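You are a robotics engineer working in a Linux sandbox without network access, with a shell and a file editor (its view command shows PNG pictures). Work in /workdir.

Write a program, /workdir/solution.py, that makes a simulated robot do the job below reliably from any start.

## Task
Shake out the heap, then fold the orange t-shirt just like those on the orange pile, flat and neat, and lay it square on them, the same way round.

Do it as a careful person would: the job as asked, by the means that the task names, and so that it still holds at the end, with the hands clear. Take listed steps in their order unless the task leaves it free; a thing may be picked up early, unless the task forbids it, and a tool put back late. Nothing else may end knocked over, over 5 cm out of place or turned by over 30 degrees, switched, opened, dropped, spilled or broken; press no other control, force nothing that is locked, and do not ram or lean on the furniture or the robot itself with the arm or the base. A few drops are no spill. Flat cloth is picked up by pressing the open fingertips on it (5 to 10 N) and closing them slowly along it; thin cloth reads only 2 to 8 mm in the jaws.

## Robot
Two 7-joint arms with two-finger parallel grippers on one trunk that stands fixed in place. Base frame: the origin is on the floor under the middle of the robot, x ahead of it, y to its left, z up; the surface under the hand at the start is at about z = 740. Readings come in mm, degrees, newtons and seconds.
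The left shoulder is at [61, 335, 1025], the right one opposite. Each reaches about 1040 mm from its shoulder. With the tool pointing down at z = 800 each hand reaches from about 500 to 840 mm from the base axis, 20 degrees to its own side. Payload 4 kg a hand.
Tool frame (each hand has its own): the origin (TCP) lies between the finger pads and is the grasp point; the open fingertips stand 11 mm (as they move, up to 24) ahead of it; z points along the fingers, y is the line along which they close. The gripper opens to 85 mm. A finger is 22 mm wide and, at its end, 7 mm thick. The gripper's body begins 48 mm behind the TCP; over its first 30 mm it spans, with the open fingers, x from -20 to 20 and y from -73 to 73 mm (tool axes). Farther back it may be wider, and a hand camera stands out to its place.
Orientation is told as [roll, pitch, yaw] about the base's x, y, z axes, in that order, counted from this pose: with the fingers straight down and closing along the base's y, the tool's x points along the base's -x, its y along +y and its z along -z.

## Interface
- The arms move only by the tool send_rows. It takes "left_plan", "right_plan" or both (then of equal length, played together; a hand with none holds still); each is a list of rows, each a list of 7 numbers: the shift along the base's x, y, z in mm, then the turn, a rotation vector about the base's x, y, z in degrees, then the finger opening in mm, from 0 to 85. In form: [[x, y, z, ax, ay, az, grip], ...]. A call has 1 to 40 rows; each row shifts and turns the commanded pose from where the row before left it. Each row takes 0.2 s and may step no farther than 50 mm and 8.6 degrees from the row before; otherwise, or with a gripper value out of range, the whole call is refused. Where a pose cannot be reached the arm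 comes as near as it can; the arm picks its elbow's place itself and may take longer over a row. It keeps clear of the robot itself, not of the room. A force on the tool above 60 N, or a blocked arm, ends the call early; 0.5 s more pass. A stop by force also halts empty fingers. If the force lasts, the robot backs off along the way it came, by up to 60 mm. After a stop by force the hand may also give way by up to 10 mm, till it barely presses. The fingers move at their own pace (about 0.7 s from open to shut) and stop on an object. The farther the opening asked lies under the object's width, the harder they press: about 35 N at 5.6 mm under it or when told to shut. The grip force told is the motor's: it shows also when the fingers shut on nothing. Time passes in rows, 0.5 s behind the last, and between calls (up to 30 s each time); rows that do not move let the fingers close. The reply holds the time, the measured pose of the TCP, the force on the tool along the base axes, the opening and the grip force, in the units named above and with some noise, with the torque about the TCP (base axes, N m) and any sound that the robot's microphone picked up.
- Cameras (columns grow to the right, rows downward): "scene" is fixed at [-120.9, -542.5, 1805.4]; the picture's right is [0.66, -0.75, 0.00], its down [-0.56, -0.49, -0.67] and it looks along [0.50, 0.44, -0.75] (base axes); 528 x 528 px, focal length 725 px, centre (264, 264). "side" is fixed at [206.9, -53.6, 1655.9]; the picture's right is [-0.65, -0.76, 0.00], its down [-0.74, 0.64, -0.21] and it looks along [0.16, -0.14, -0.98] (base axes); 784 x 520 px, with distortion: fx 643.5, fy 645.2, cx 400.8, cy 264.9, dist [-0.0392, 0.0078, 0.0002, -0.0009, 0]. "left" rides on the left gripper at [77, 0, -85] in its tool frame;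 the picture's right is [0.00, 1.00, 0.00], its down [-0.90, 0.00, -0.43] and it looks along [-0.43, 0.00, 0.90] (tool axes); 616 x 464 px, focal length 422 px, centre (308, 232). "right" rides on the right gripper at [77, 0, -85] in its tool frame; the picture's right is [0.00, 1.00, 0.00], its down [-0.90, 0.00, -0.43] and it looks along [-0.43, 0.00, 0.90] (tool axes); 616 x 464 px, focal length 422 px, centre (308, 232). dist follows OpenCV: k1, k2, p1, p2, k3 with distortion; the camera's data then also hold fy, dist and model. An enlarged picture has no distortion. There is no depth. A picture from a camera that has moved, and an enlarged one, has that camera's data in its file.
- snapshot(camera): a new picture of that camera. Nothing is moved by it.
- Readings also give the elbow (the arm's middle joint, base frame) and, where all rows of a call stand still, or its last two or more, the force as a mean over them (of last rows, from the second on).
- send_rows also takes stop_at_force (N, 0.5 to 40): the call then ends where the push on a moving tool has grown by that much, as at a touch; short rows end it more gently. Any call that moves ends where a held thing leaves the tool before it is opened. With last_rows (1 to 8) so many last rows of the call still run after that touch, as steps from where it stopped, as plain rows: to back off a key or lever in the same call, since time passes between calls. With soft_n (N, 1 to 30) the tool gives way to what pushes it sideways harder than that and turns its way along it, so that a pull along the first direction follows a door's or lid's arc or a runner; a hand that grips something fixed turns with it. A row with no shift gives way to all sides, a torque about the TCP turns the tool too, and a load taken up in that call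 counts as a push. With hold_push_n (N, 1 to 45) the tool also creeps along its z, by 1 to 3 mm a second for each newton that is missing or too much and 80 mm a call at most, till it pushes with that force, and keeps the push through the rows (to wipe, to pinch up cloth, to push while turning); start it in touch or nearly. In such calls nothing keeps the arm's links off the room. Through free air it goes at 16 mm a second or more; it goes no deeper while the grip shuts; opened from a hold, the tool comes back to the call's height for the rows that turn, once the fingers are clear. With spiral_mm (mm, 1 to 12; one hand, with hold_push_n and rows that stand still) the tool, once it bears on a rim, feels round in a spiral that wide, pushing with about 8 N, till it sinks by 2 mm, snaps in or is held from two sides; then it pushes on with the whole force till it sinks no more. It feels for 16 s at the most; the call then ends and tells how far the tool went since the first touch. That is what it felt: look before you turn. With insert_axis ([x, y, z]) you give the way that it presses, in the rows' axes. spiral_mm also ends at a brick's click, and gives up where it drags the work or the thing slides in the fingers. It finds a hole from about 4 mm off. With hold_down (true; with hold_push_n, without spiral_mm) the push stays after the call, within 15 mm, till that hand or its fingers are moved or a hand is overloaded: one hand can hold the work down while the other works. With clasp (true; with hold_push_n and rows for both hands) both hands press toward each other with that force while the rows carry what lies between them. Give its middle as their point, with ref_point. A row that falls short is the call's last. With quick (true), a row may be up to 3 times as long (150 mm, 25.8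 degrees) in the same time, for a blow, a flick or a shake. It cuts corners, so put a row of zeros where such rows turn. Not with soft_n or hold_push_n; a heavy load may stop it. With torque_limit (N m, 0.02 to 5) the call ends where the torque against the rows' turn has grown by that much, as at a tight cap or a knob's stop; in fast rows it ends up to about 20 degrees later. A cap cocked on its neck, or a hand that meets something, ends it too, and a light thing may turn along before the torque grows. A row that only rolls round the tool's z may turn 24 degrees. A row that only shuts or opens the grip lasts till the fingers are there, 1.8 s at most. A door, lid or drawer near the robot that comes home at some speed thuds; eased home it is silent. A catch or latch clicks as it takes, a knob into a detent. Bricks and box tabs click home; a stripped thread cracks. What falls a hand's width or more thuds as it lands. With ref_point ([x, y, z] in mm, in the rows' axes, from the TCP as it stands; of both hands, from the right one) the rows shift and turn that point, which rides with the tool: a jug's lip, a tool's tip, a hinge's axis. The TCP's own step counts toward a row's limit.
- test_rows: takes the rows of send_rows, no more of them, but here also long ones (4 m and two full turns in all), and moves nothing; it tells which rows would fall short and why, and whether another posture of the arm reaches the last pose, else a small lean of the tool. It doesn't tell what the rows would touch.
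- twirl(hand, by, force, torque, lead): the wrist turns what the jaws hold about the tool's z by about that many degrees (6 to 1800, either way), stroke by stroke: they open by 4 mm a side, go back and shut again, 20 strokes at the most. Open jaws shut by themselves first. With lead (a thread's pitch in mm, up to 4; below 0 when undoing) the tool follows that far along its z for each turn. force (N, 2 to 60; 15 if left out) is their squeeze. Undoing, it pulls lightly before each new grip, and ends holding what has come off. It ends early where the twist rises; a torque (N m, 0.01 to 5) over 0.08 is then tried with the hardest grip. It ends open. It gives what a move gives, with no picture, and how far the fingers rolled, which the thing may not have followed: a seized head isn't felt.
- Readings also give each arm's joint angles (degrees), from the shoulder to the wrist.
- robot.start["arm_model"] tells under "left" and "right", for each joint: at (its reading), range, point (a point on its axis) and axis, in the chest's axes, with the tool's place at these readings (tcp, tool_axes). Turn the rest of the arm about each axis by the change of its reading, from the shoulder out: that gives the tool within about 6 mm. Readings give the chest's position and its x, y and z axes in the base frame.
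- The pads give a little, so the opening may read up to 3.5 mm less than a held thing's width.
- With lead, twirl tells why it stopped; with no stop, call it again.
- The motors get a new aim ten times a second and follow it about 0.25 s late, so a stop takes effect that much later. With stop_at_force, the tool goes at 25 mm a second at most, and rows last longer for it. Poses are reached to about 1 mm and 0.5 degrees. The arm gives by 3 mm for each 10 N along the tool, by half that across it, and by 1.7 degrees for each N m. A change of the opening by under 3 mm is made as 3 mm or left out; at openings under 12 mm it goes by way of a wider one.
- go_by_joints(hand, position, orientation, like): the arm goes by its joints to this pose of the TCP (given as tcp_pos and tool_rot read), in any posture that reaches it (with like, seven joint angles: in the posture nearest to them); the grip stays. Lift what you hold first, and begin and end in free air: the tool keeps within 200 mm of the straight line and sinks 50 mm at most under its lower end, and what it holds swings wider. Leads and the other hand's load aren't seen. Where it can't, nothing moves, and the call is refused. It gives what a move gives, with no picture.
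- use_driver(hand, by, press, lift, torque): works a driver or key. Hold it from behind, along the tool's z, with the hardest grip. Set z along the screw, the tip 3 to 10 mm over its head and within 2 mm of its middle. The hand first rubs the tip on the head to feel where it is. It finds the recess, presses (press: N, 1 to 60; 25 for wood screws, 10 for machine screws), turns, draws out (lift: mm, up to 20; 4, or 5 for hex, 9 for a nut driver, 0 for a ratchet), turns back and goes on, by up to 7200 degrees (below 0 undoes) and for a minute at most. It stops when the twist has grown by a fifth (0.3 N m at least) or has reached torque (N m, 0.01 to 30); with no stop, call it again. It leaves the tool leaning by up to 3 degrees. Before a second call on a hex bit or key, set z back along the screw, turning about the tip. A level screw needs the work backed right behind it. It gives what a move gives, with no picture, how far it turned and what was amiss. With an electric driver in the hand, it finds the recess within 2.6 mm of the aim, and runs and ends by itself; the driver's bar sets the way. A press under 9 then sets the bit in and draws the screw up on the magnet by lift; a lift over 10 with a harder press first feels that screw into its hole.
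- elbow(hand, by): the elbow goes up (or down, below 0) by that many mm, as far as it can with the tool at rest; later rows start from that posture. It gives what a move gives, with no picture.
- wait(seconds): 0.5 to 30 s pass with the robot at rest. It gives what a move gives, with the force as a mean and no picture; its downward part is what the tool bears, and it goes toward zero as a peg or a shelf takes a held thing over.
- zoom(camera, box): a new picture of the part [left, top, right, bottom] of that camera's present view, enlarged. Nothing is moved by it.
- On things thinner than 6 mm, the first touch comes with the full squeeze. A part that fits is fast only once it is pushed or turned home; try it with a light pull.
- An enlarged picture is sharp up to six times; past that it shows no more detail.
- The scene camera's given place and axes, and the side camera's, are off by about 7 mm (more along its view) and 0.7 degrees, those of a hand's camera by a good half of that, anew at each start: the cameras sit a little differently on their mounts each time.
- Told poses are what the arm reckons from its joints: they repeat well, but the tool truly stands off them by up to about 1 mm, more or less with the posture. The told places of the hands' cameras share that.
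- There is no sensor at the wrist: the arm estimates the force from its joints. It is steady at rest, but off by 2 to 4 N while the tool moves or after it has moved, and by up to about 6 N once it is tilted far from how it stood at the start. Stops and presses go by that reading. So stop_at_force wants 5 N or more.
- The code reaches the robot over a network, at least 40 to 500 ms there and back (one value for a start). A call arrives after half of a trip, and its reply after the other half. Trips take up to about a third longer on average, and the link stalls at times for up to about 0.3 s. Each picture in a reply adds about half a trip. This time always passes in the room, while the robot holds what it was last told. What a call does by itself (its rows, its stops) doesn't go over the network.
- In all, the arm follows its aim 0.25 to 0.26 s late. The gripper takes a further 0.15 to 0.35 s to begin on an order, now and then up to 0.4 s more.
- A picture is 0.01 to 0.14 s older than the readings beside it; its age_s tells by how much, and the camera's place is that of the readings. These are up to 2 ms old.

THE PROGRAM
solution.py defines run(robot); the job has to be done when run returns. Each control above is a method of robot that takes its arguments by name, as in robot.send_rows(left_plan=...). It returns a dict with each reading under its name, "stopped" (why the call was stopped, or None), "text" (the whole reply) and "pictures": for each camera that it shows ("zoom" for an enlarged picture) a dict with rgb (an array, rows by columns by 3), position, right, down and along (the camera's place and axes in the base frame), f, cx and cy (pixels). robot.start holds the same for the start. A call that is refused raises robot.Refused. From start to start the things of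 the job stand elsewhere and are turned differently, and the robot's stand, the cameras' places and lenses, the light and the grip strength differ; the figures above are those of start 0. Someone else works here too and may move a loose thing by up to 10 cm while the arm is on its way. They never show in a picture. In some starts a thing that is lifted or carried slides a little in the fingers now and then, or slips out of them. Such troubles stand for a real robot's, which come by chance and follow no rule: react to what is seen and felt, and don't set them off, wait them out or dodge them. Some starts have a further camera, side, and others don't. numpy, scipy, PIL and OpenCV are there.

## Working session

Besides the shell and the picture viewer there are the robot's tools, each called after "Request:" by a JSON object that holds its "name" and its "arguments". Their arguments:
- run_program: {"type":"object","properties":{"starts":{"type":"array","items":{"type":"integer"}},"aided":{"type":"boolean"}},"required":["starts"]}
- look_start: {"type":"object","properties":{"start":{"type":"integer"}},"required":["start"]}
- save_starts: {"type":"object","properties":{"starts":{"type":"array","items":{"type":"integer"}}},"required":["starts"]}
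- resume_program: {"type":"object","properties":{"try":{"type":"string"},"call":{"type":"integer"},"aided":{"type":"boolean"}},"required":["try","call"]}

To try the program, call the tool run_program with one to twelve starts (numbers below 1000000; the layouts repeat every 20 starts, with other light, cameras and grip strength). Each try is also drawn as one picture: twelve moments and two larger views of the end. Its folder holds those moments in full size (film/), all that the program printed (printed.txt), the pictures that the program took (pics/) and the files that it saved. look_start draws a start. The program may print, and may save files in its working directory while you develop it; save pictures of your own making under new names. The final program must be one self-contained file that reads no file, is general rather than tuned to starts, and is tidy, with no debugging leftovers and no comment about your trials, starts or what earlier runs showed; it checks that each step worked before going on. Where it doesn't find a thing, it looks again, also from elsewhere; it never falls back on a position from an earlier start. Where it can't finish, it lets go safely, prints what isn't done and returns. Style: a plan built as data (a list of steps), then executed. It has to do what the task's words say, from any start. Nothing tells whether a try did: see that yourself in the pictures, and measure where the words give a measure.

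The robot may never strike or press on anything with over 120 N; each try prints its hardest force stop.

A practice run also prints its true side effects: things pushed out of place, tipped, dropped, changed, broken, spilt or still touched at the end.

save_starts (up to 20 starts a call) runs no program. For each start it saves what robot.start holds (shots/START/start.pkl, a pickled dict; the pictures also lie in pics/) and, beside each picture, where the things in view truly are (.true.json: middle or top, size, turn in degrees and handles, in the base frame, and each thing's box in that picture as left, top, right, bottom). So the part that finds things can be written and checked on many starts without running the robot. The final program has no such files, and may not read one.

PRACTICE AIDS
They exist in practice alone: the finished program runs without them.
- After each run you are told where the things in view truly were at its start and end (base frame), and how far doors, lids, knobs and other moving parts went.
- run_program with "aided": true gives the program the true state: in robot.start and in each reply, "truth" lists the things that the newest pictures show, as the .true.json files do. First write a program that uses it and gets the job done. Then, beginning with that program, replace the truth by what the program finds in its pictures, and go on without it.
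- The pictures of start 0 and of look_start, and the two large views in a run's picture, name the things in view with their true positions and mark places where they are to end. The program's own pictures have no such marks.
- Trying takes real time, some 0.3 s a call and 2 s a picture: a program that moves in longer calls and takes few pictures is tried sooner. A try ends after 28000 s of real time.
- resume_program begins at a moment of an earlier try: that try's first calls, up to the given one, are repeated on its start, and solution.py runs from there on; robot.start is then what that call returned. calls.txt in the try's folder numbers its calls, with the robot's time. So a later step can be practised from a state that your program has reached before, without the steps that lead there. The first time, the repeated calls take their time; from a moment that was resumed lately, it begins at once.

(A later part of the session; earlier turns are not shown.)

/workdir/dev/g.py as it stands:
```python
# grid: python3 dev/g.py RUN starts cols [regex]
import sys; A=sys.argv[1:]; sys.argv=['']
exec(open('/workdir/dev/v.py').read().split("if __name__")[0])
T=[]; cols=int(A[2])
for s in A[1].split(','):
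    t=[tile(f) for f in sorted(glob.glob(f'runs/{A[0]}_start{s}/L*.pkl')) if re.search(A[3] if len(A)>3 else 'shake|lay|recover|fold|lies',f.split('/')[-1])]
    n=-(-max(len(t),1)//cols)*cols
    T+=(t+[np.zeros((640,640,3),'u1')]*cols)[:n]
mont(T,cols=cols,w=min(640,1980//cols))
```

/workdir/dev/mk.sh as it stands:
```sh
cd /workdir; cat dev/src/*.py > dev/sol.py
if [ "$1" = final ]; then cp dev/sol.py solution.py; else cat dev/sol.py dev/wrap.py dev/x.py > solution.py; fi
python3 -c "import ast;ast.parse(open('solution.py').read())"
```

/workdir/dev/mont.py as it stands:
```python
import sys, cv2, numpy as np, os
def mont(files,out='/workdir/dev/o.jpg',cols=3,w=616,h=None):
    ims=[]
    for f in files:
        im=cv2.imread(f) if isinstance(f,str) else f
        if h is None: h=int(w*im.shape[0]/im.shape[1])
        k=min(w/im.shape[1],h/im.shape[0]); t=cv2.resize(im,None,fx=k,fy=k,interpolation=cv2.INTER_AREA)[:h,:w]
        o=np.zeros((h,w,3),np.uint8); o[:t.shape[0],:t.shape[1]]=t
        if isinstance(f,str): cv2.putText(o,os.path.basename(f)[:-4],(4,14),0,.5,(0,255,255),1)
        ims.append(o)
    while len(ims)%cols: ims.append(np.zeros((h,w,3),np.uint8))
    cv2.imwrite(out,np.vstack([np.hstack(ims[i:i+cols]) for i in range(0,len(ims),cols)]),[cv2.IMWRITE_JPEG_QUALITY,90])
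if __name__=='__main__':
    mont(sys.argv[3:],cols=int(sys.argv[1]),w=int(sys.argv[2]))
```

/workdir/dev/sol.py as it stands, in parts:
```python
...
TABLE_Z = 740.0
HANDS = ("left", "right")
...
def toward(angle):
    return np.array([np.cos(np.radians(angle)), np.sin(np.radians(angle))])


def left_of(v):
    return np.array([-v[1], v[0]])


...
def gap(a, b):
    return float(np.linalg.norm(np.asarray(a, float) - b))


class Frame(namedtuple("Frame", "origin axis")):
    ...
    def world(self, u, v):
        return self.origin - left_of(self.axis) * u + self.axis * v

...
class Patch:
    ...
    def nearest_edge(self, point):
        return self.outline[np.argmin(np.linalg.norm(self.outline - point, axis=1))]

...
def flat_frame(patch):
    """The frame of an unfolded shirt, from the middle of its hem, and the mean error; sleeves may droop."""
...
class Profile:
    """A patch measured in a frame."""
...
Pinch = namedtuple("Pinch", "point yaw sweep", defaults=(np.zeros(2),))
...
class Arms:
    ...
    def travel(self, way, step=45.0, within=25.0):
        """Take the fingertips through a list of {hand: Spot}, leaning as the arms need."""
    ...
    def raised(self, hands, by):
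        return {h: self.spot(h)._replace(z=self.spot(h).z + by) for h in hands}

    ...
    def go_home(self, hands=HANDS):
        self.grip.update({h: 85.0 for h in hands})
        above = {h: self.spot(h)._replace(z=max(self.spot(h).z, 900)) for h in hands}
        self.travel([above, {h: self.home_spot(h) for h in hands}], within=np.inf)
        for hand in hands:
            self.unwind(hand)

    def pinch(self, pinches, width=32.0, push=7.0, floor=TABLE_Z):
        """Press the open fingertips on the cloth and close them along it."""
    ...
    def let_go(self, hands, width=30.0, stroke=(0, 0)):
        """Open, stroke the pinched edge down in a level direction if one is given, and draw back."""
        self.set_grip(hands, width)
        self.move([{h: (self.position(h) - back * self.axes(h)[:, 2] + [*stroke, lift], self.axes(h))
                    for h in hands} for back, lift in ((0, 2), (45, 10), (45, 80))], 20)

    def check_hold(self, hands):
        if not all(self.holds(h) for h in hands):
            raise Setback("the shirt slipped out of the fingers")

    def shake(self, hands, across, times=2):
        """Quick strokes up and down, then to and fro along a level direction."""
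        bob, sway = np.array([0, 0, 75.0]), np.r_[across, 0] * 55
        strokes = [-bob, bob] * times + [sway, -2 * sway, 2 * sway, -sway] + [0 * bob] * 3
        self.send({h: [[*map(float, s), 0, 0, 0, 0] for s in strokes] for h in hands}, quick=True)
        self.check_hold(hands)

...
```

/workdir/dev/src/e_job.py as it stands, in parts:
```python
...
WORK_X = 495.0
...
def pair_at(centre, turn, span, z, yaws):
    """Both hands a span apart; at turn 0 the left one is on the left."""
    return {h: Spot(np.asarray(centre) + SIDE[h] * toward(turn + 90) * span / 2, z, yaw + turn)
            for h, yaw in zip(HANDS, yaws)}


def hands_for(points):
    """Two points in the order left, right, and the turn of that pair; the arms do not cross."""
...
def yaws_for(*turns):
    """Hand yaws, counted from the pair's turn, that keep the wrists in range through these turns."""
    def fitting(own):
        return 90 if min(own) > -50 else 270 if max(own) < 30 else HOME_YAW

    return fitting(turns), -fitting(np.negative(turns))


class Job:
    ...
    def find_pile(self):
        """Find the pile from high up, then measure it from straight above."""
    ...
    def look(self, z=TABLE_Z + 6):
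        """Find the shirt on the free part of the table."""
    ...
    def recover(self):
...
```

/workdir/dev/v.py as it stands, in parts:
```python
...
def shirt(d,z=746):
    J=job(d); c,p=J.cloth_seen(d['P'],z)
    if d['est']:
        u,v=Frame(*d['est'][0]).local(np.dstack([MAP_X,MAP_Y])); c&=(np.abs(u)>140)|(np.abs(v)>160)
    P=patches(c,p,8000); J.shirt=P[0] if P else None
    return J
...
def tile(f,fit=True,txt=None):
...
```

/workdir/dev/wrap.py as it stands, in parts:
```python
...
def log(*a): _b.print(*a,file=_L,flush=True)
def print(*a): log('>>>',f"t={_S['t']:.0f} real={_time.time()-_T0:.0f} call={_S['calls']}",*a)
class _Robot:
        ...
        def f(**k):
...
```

View /workdir/dev/o.jpg

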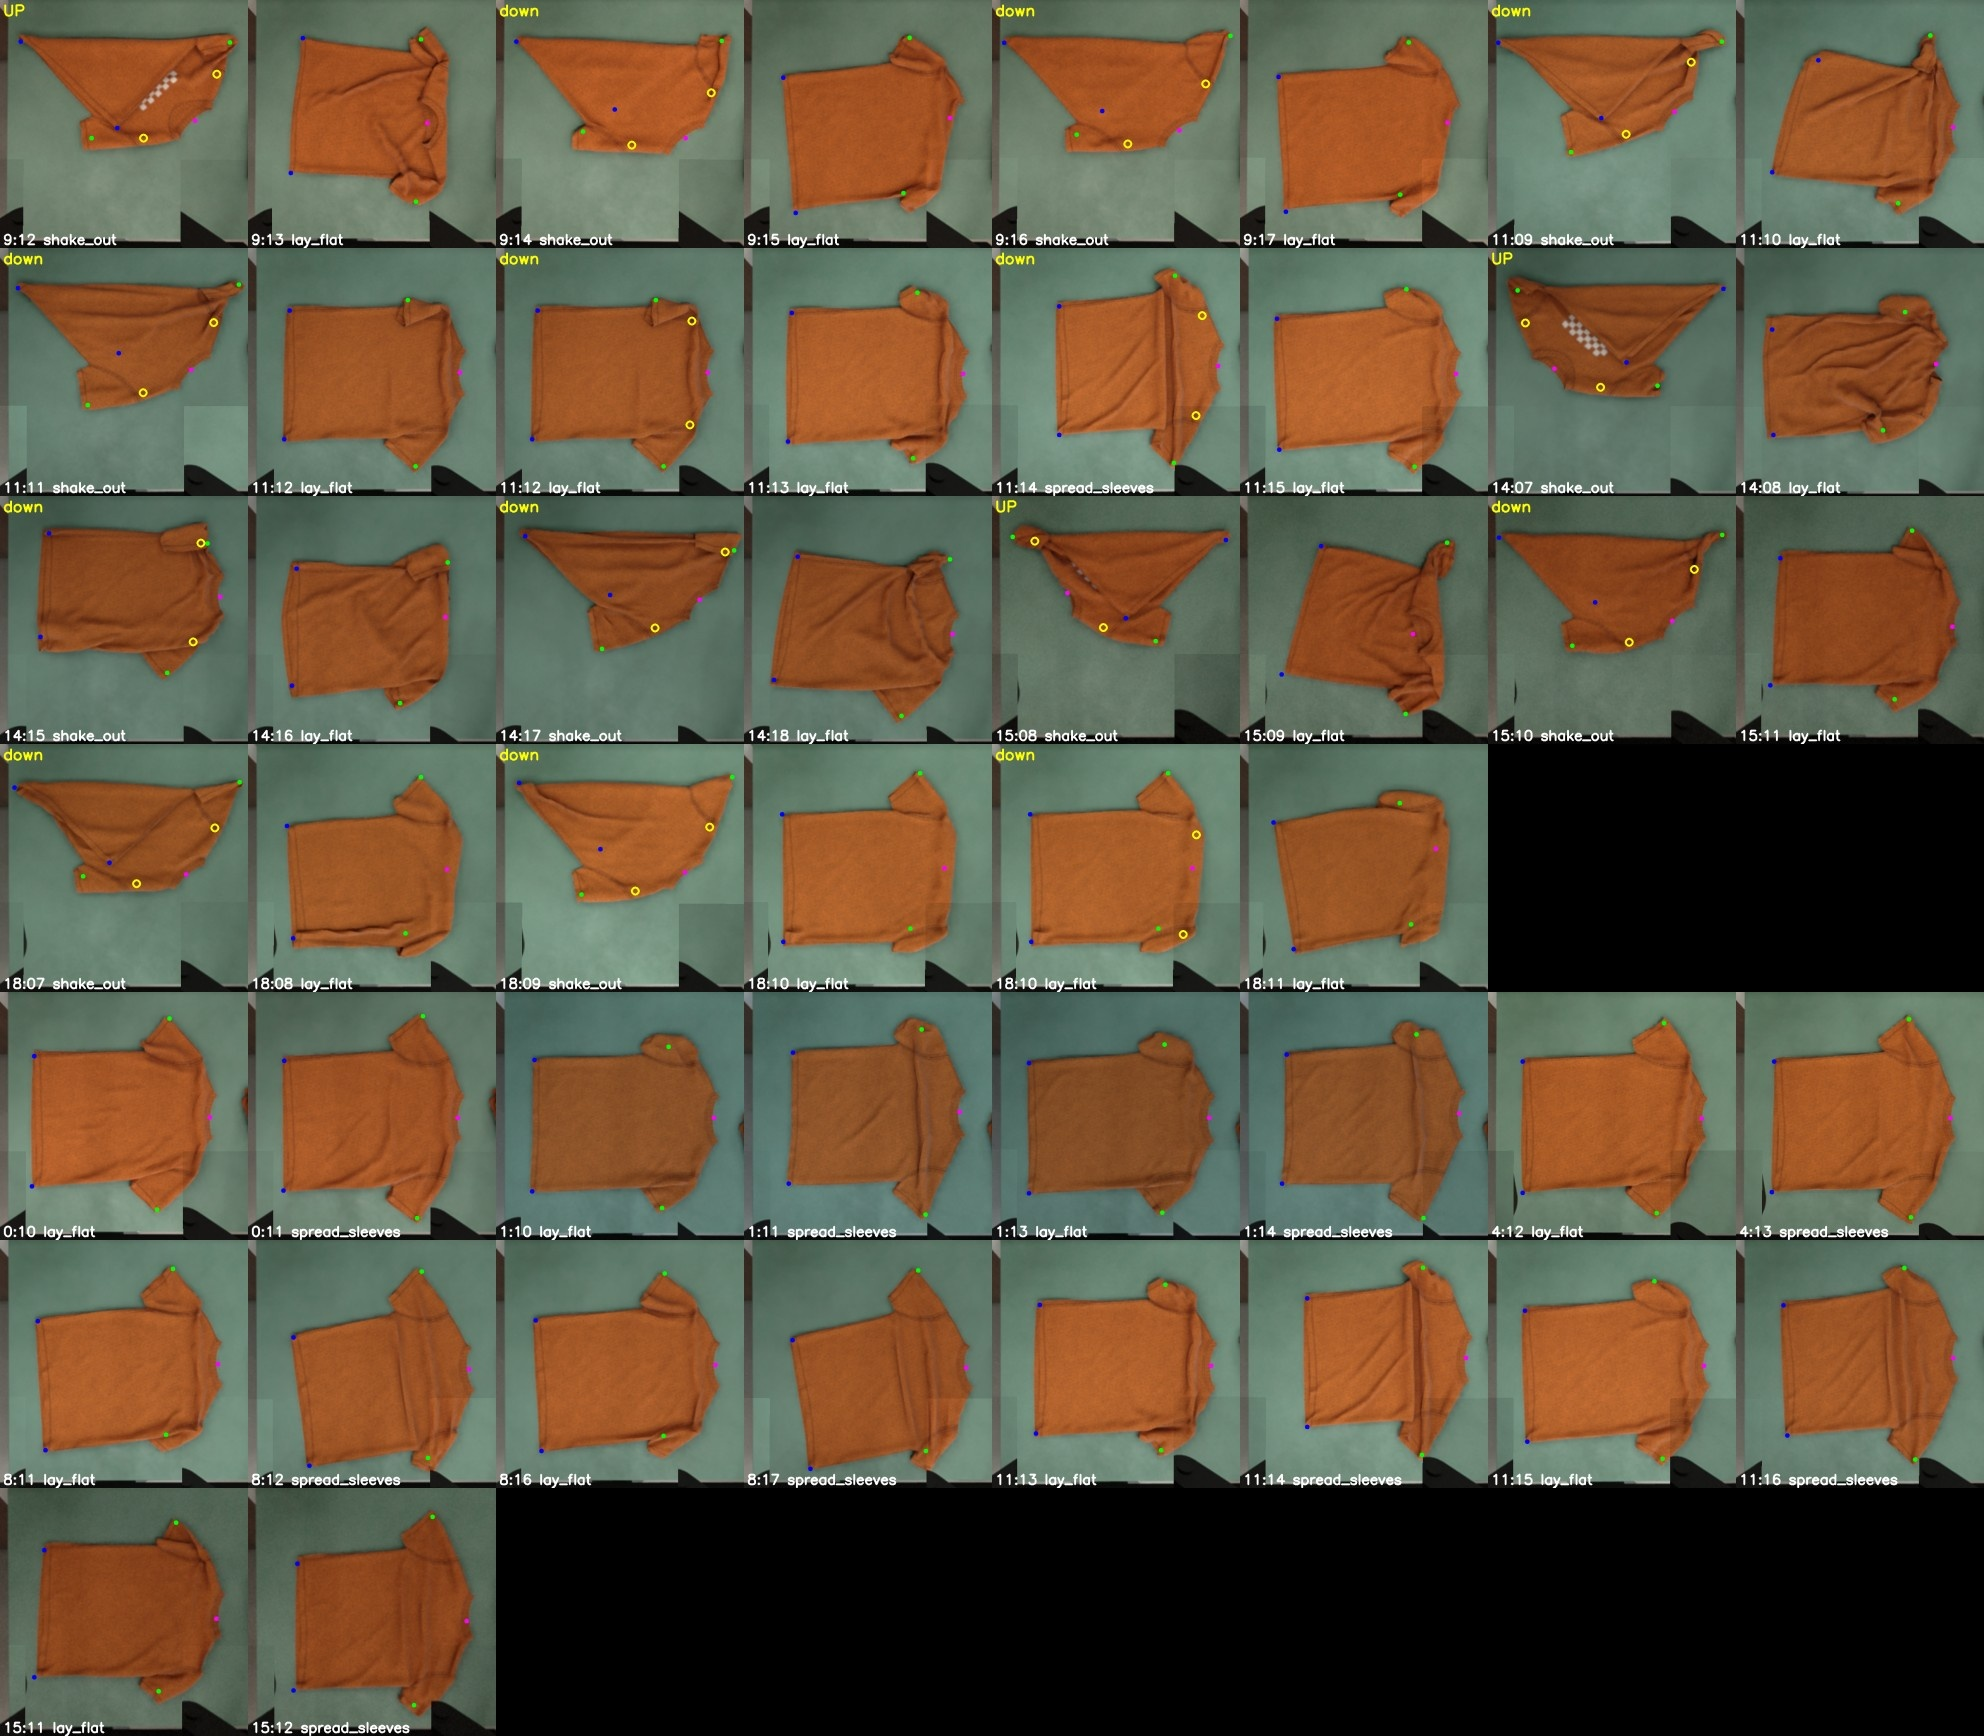

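```bash
cd /workdir && cat > dev/x.py <<'EOF'
def hem_lay(self, mode):
    fr=flat_frame(self.shirt)[0]; sh=Profile(self.shirt,fr)
    holds=[]
    for side in (1,-1):
        c=self.shirt.nearest_edge(fr.world(side*200,-25)); holds.append(c+fr.axis*18+left_of(fr.axis)*side*20)
    print_up=len(self.shirt.printed)>200
    left,right,turn=hands_for(holds)
    front = fr.axis if print_up else -fr.axis
    end_turn = -90 if front @ toward(turn) > 0 else 90
    if mode=='x': end_turn=0
    yaws, span = yaws_for(turn, 0, end_turn), 306
    log('HEM',mode,left,right,turn,end_turn,yaws,gap(left,right))
    self.arms.pinch({"left": Pinch(left, yaws[0] + turn), "right": Pinch(right, yaws[1] + turn)}, 30)
    def at(inside, z, x=WORK_X, turn=end_turn):
        return pair_at([x, self.table_left - inside], turn, span, z, yaws)
    halfway = pair_at((left + right) / 4 + self.middle / 2, turn / 2, span, 950, yaws)
    self.arms.travel([self.arms.raised(HANDS, 70), halfway, at(240, 1100, 450, 0), at(260, 1280, 430, 0)])
    self.arms.shake(HANDS, X)
    self.arms.robot.snapshot(camera='scene')
    if mode=='x':
        self.arms.travel([at(290,1260,340),at(290,1190,360),at(290,1050,480),at(290,840,640),at(290,752,725)])
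    elif mode=='edge':
        self.arms.travel([at(110, 1265, 430, end_turn * 0.6), at(20, 1255, 450)] + [at(*p) for p in [(-45, 1220), (-45, 1125), (60, 1100), (250, 950), (430, 800), (510, TABLE_Z + 10)]], 48)
    else:
        self.arms.travel([at(110, 1265, 430, end_turn * 0.6), at(20, 1255, 450)] + [at(*p) for p in [(10, 1225), (40, 1180), (140, 1090), (290, 940), (430, 800), (510, TABLE_Z + 10)]], 48)
    self.arms.check_hold(HANDS); self.arms.let_go(HANDS, 28); self.arms.go_home(); self.look()
def _run(R):
    job=Job(R)
    job.table_left=296.; job.find_pile(); job.look()
    for m in ('edge','free','x','x','edge'):
        try: hem_lay(job,m); print(m)
        except Setback as e: print(m,e); job.recover()
EOF
bash dev/mk.sh
```

```text
(no output)
```

Request:
{"name": "resume_program", "arguments": {"try": "005_start1", "call": 104, "aided": true}}

```text
start 1: the program ran to its end; ended at 493 s after 100 calls; force stops 0; side effects: none; picture: runs/025_start1/film.png
truly, at the start (base frame, mm): orange t-shirt middle [417.0, -16.0, 777.0], its own corners (two of the hem, then the upper outer ends) [[405.0, 52.0, 742.0], [435.0, 8.0, 742.0], [427.0, -127.0, 741.0], [354.0, -2.0, 745.0]], the middle of its top edge [410.0, -50.0, 797.0], 16% lying open; folded orange t-shirt middle [404.0, -440.0, 771.0], turned -77.0 degrees; folded orange t-shirt middle [415.0, -427.0, 750.0], turned -80.0 degrees
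truly, at the end (base frame, mm): orange t-shirt middle [524.0, -51.0, 747.0], its own corners (two of the hem, then the upper outer ends) [[696.0, -73.0, 742.0], [660.0, -176.0, 754.0], [343.0, -217.0, 741.0], [565.0, 232.0, 746.0]], the middle of its top edge [348.0, 50.0, 742.0], 79% lying open; folded orange t-shirt middle [404.0, -440.0, 771.0], turned -77.0 degrees; folded orange t-shirt middle [415.0, -427.0, 750.0], turned -80.0 degrees; yellow plug middle [439.0, -849.0, 745.0], turned -90.0 degrees
t 492.6
```

```bash
cd /workdir; grep 'HEM\|>>>\|reach\|STOP\|Err' runs/025_start1/log.txt | cut -c1-200; python3 dev/g.py 025 1 5 'hem|recov'; cp dev/o.jpg dev/o0.jpg; python3 dev/mont.py 5 396 $(ls runs/025_start1/pics/*scene*.png | tail -5);  python3 -c "
import cv2,numpy as np
cv2.imwrite('/workdir/dev/o.jpg',np.vstack([cv2.imread('/workdir/dev/o0.jpg'),cv2.imread('/workdir/dev/o.jpg')]))"
```

```text
HEM edge [615.32763119 186.64249729] [349.32113533 166.36334899] -85.64045805592323 90 (110.0, -110.0) 266.778371873599
>>> t=284 real=136 call=33 edge
HEM free [ 361.78959045 -220.91805254] [ 638.83009524 -231.11840178] 87.89138024780135 90 (90, -270) 277.22822443067054
#40  travel<hem_lay t=318.3 r=225  | l [343 -29 926] [  0   0 180] F[0.2, 0.1, -0.5] w2.3 j[ 36  29 -23  94  13  60 -63] | r [648 -40 916] [   0    1 -180] F[-2.7, -1.9, -0.3] w2.7 j[ 33  54  19  46 -
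>>> t=318 real=225 call=40 free a hand fell short of its aim
HEM x [343.24174482  -7.48369663] [640.3451505  -18.60936849] 87.85543916448881 0 (90, -270) 297.31164498763445
>>> t=390 real=344 call=67 x
HEM x [ 439.07707406 -101.08600834] [ 723.07744251 -144.91432327] 81.22704642214865 0 (90, -270) 287.36236787137034
>>> t=442 real=439 call=84 x
HEM edge [359.07534097  73.36097951] [ 528.86515033 -161.37180793] 35.87943110193345 90 (90, -270) 289.7034015338014
>>> t=493 real=553 call=100 edge
```

View /workdir/dev/o.jpg

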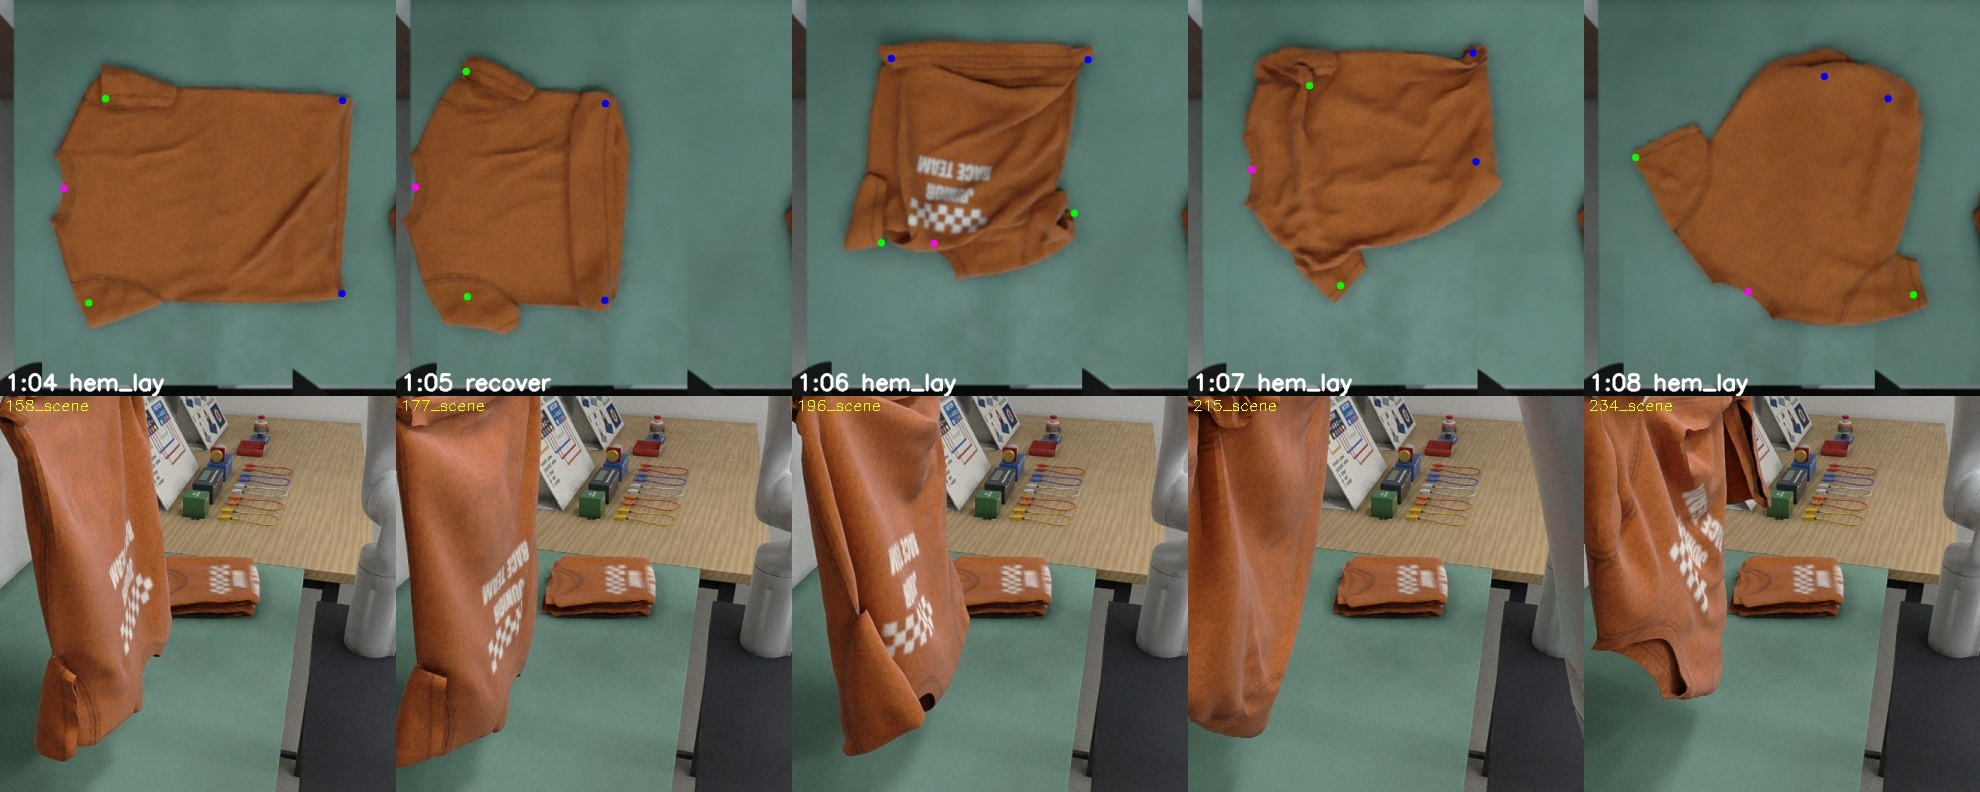

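```bash
cd /workdir && grep -v TRUTH runs/025_start1/log.txt | sed -n '/^#2[0-9]/p;/^#3[4-9]/p;/^#4[0-3]/p' | grep -v look_down | cut -c1-420; echo; grep -h 'reach' runs/024_start*/log.txt | cut -c1-420 | head -20
```

```text
#20  pinch<hem_lay t=249.1 r=47  | l [617 186 768] [ 0  0 24] F[-0.2, -1.1, 7.2] w4.0 j[  3  55 -21  77  22  52 126] | r [349 168 766] [  0   0 164] F[1.4, -0.5, 7.0] w4.0 j[ 67  53  13  77 -13  51 -66] 
#21  travel<hem_lay t=253.7 r=74  | l [ 423  190 1297] [-10   9 110] F[-0.8, -5.3, -0.8] w3.1 j[ 11   6 -12  54   1 106  48] | r [ 424 -120 1296] [   9   10 -109] F[-1.6, 2.3, -2.1] w3.6 j[ 28  11  -2  49   0 107  40] 
#22  shake<hem_lay t=257.7 r=88  | l [ 423  190 1297] [-10   9 110] F[-1.6, -4.9, -0.2] w3.1 j[ 11   6 -12  54   1 106  48] | r [ 424 -120 1296] [   9   11 -109] F[-0.1, 4.3, -0.8] w3.6 j[ 30  10   0  49   0 106  41] 
#24  travel<hem_lay t=266.0 r=119  | l [ 347 -210  773] [   0    0 -160] F[1.5, 0.1, 1.3] w3.1 j[ 53  58 -18  66  18  58 -94] | r [ 648 -215  772] [  0   0 -20] F[-3.6, -0.6, -0.6] w3.1 j[  4  56 -14  70  14  55 140] 
#25  set_grip<let_go<hem_lay t=267.4 r=123  | l [ 344 -212  772] [   0    0 -160] F[-1.1, 0.0, -0.2] w27.9 j[ 54  58 -18  67  19  58 -94] | r [ 649 -214  772] [  0   0 -20] F[-0.8, -0.4, -1.1] w28.3 j[  4  56 -14  70  14  55 140] 
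#26  let_go<hem_lay t=269.7 r=128  | l [ 344 -212  897] [   0    0 -160] F[-1.3, -0.9, -0.7] w27.9 j[ 54  50 -19  60  15  73 -91] | r [ 648 -215  897] [  0   0 -20] F[-0.2, -0.6, -3.1] w28.3 j[  3  48 -17  64  13  70 141] 
#27  travel<go_home<hem_lay t=274.5 r=130  | l [ 399  501 1022] [  0   0 110] F[-1.1, -0.5, -1.5] w85.3 j[-53  14 -33  97   8  71  88] | r [ 400 -499 1023] [   0    0 -110] F[-0.4, -0.2, -1.8] w84.8 j[-22  11   6  98  -1  71  98] 
#34  travel<pinch<hem_lay t=288.6 r=138  | l [ 363 -221  787] [  0   0 178] F[-2.8, -0.2, 0.9] w30.0 j[ 49  61 -29  61  28  64 -75] | r [ 639 -231  786] [  0   0 178] F[0.3, 0.6, -0.1] w30.4 j[ 16  53  13  74 -13  55  -3] 
#35  pinch<hem_lay t=290.6 r=142  | l [ 363 -222  767] [  0   0 178] F[-2.1, -1.1, 2.4] w30.0 j[ 50  62 -28  62  28  62 -75] | r [ 640 -231  767] [  0   0 178] F[-0.2, -2.0, 0.3] w30.4 j[ 16  54  13  74 -13  53  -3] 
#36  pinch<hem_lay t=298.0 r=168  | l [ 363 -222  768] [  0   0 178] F[-1.5, -1.0, 7.7] w2.3 j[ 50  62 -28  62  28  61 -76] | r [ 641 -230  767] [  0   0 178] F[-0.2, 0.9, 6.8] w3.6 j[ 16  54  13  75 -13  52  -2] 
#37  travel<hem_lay t=302.9 r=184  | l [ 425  192 1296] [-12   5  90] F[-0.3, -2.5, -2.4] w2.3 j[-26  16 -75  53  23 109  53] | r [ 424 -120 1295] [-12  -8  90] F[0.0, 1.0, -1.6] w2.7 j[  56   11   40   51  -11  107 -113] 
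#38  shake<hem_lay t=308.2 r=198  | l [ 425  192 1296] [-12   5  90] F[-0.6, -2.2, -0.3] w2.3 j[-25  15 -72  53  21 109  54] | r [ 424 -121 1294] [-12  -8  91] F[0.4, 1.7, -1.1] w2.7 j[  58   11   42   52  -11  106 -112] 
#40  travel<hem_lay t=318.3 r=225  | l [343 -29 926] [  0   0 180] F[0.2, 0.1, -0.5] w2.3 j[ 36  29 -23  94  13  60 -63] | r [648 -40 916] [   0    1 -180] F[-2.7, -1.9, -0.3] w2.7 j[ 33  54  19  46 -15  81 -19] ['left hand out of reach, approached as far as the arm can: row 31 (row 31: the arm would meet the other arm; short by 15.0 mm and 0.0 degrees)']
#41  travel<put_down<recover t=321.8 r=235  | l [342   1 822] [  0   0 180] F[0.7, -0.8, 0.5] w2.3 j[ 36  36 -20 106  17  41 -65] | r [648  -8 823] [   0    0 -180] F[-1.5, 0.4, -0.6] w2.7 j[ 35  62  18  46 -17  74 -21] 
#42  set_grip<let_go<put_down<recover t=323.7 r=240  | l [342   1 822] [  0   0 180] F[0.8, -0.5, 0.4] w50.4 j[ 36  36 -20 106  18  41 -65] | r [648 -10 822] [   0    0 -180] F[-0.2, 0.7, -1.2] w50.0 j[ 34  62  18  46 -17  74 -21] 
#43  let_go<put_down<recover t=326.1 r=241  | l [342   0 947] [  0   0 180] F[-1.3, -0.5, -0.1] w50.4 j[ 33  25 -23  97  11  61 -60] | r [648 -10 946] [   0    0 -180] F[-2.9, -0.4, -1.2] w50.0 j[ 33  58  18  32 -16  92 -23] 

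#155  travel<go_home<lay_flat t=356.7 r=1176  | l [ 358 -196  905] [  0   0 180] F[-0.8, 1.3, -0.5] w85.2 j[ 44  53 -40  61  32  77 -78] | r [ 633 -196  922] [  0   0 180] F[-2.1, -1.2, 0.5] w84.8 j[ 21  44  16  65 -11  73  -6] ['left hand out of reach, approached as far as the arm can: row 1 (row 1: the arm would meet the other arm; short by 18.0 mm and 0.0 degrees)']
#212  travel<go_home<lay_flat t=516.5 r=1613  | l [ 351 -196  906] [  0   0 180] F[1.8, 1.7, 0.1] w84.8 j[ 57  47  -9  62   7  72 -65] | r [ 638 -196  922] [   0    0 -180] F[-1.8, 0.3, -0.1] w85.2 j[ 19  44  13  64 -10  73  -7] ['left hand out of reach, approached as far as the arm can: row 1 (row 1: the arm would meet the other arm; short by 15.0 mm and 0.0 degrees)']
#242  travel<go_home<lay_flat t=604.3 r=1791  | l [ 356 -196  908] [  0   0 180] F[0.0, 0.6, -0.1] w85.2 j[ 48  50 -29  61  22  75 -74] | r [ 634 -196  922] [   0    0 -180] F[-1.7, 0.2, -0.4] w85.2 j[18 44 11 65 -8 72 -8] ['left hand out of reach, approached as far as the arm can: row 1 (row 1: the arm would meet the other arm; short by 14.0 mm and 0.0 degrees)']
#234  travel<stack t=645.4 r=1716  | l [402 -66 877] [   0    0 -176] F[-0.2, -0.8, -0.7] w5.3 j[ 41  39 -14  84  10  59 -61] | r [560 -44 898] [   0    0 -177] F[-1.3, 0.5, -1.6] w4.3 j[ 36  44  12  70  -9  68 -20] ['left hand out of reach, approached as far as the arm can: row 5 (row 5: the arm would meet the other arm; short by 25.0 mm and 0.0 degrees)']
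#235  travel<put_down<recover t=646.5 r=1724  | l [402 -66 882] [   0    0 -176] F[0.8, -1.9, -0.3] w5.3 j[ 41  39 -14  84  10  59 -61] | r [559 -45 910] [   0    0 -177] F[-2.3, -0.3, -2.5] w4.3 j[ 36  43  12  69  -9  69 -20] ['left hand out of reach, approached as far as the arm can: row 1 (row 1: the arm would meet the other arm; short by 18.0 mm and 0.0 degrees)']
#237  let_go<put_down<recover t=649.8 r=1737  | l [402 -66 915] [   0    0 -176] F[1.5, -1.3, 0.1] w49.9 j[ 41  37 -14  81   9  64 -60] | r [560 -45 947] [   0    0 -177] F[-0.6, -2.1, -2.1] w49.6 j[ 36  41  12  66  -8  74 -21] ['left hand out of reach, approached as far as the arm can: row 3 (row 3: the arm would meet the other arm; short by 3.0 mm and 0.0 degrees)']
#238  travel<go_home<put_down<recover t=651.4 r=1738  | l [402 -66 915] [   0    0 -176] F[1.3, -1.3, 0.0] w84.9 j[ 41  37 -14  81  10  64 -60] | r [560 -45 947] [   0    0 -177] F[-0.8, -2.2, -1.5] w85.2 j[ 36  41  12  66  -8  74 -21] ['left hand out of reach, approached as far as the arm can: row 1 (row 1: the arm would meet the other arm; short by 7.0 mm and 0.0 degrees)']
#257  travel<go_home<lay_flat t=626.4 r=1975  | l [ 359 -198  917] [   0    0 -180] F[0.2, 0.5, 0.8] w85.2 j[ 45  52 -38  59  30  78 -78] | r [ 633 -199  922] [   0    0 -180] F[0.7, -1.0, 0.3] w84.8 j[17 44  9 65 -6 72 -8] ['left hand out of reach, approached as far as the arm can: row 1 (row 1: the arm would meet the other arm; short by 5.0 mm and 0.0 degrees)']
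```

```bash
cd /workdir && python3 - <<'EOF'
import sys; sys.argv=['']
exec(open('/workdir/dev/v.py').read().split("if __name__")[0])
T=[]
F=sorted(glob.glob('runs/024_start1/L*.pkl')); T.append(tile([f for f in F if 'find_pile' in f][-1]))
for s in (0,1,4):
    T.append(tile(sorted(glob.glob(f'runs/024_start{s}/L*lies*.pkl'))[-1]))
for s in (1,0,1,4):
    fs=sorted(glob.glob(f'runs/024_start{s}/film/*'))
    if len(T)==4: print([f.split('/')[-1] for f in fs])
    im=cv2.imread(f'runs/024_start{s}/film.png'); T.append(im[600:1000,120:520] if len(T)>4 else im[600:1000,760:1160])
mont(T,cols=4,w=495)
EOF
```

```text
['00_0s.png', '01_27s.png', '02_66s.png', '03_89s.png', '04_116s.png', '05_155s.png', '06_230s.png', '07_299s.png', '08_375s.png', '09_467s.png', '10_648s.png', '11_723s.png']
```

View /workdir/dev/o.jpg

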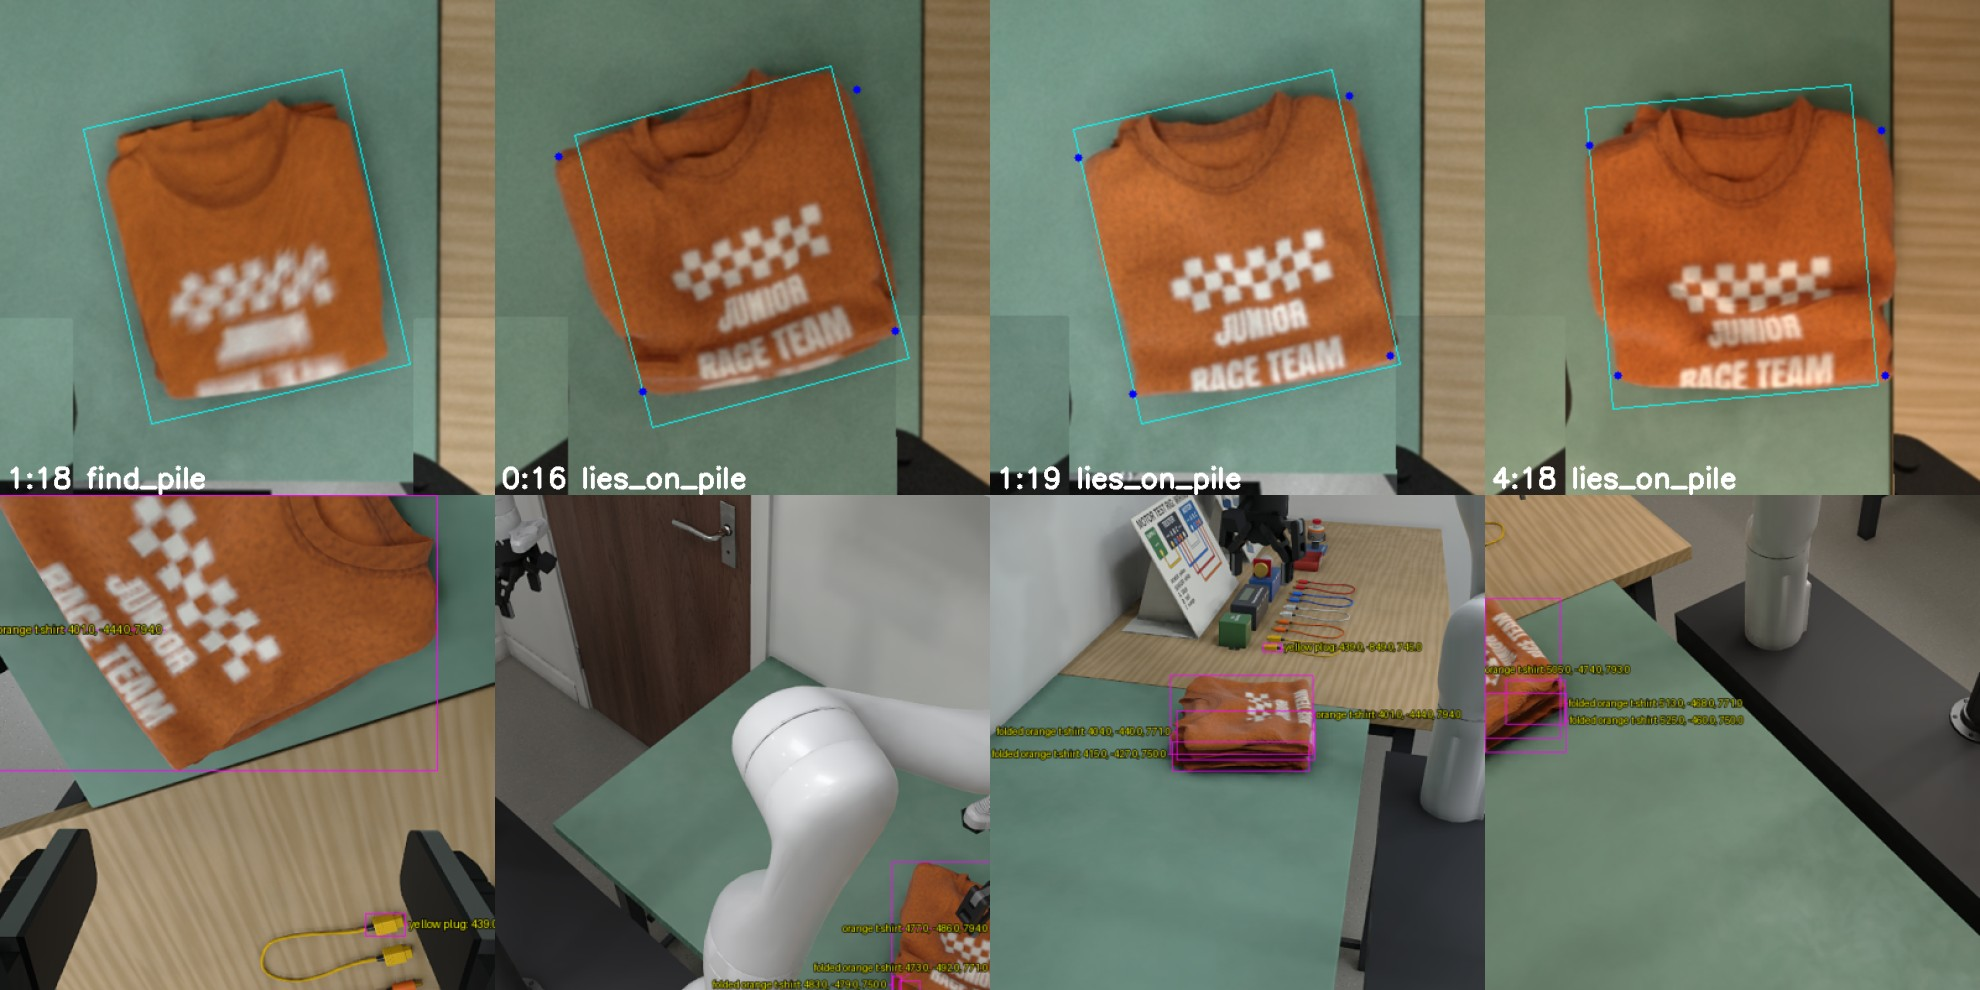

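```bash
cd /workdir && python3 - <<'EOF'
import sys; sys.argv=['']
exec(open('/workdir/dev/v.py').read().split("if __name__")[0])
T=[]
for s,a,b in ((2,4,20),(14,7,15),(18,10,18),(4,4,8),(11,4,8),(0,4,8),(7,8,12)):
    F=sorted(glob.glob(f'runs/024_start{s}/L*.pkl'))[a:b]; t=[tile(f) for f in F]
    T+=(t+[np.zeros((640,640,3),'u1')]*16)[:b-a]
mont(T,cols=8,w=248)
EOF
grep -h '>>>' runs/024_start*/log.txt | grep -v 'done\|shoulders do\|lay flat: \(it\|the\|a s\)' | cut -c1-120
```

```text
>>> t=418 real=1370 call=160 spread sleeves: the hem or the collar is turned under
>>> t=573 real=1685 call=233 spread sleeves: it does not lie spread
>>> t=661 real=1861 call=263 spread sleeves: the hem or the collar is turned under
>>> t=679 real=1750 call=246 stack: a hand fell short of its aim
>>> t=526 real=1505 call=199 spread sleeves: the hem or the collar is turned under
>>> t=791 real=2120 call=291 spread sleeves: the hem or the collar is turned under
```

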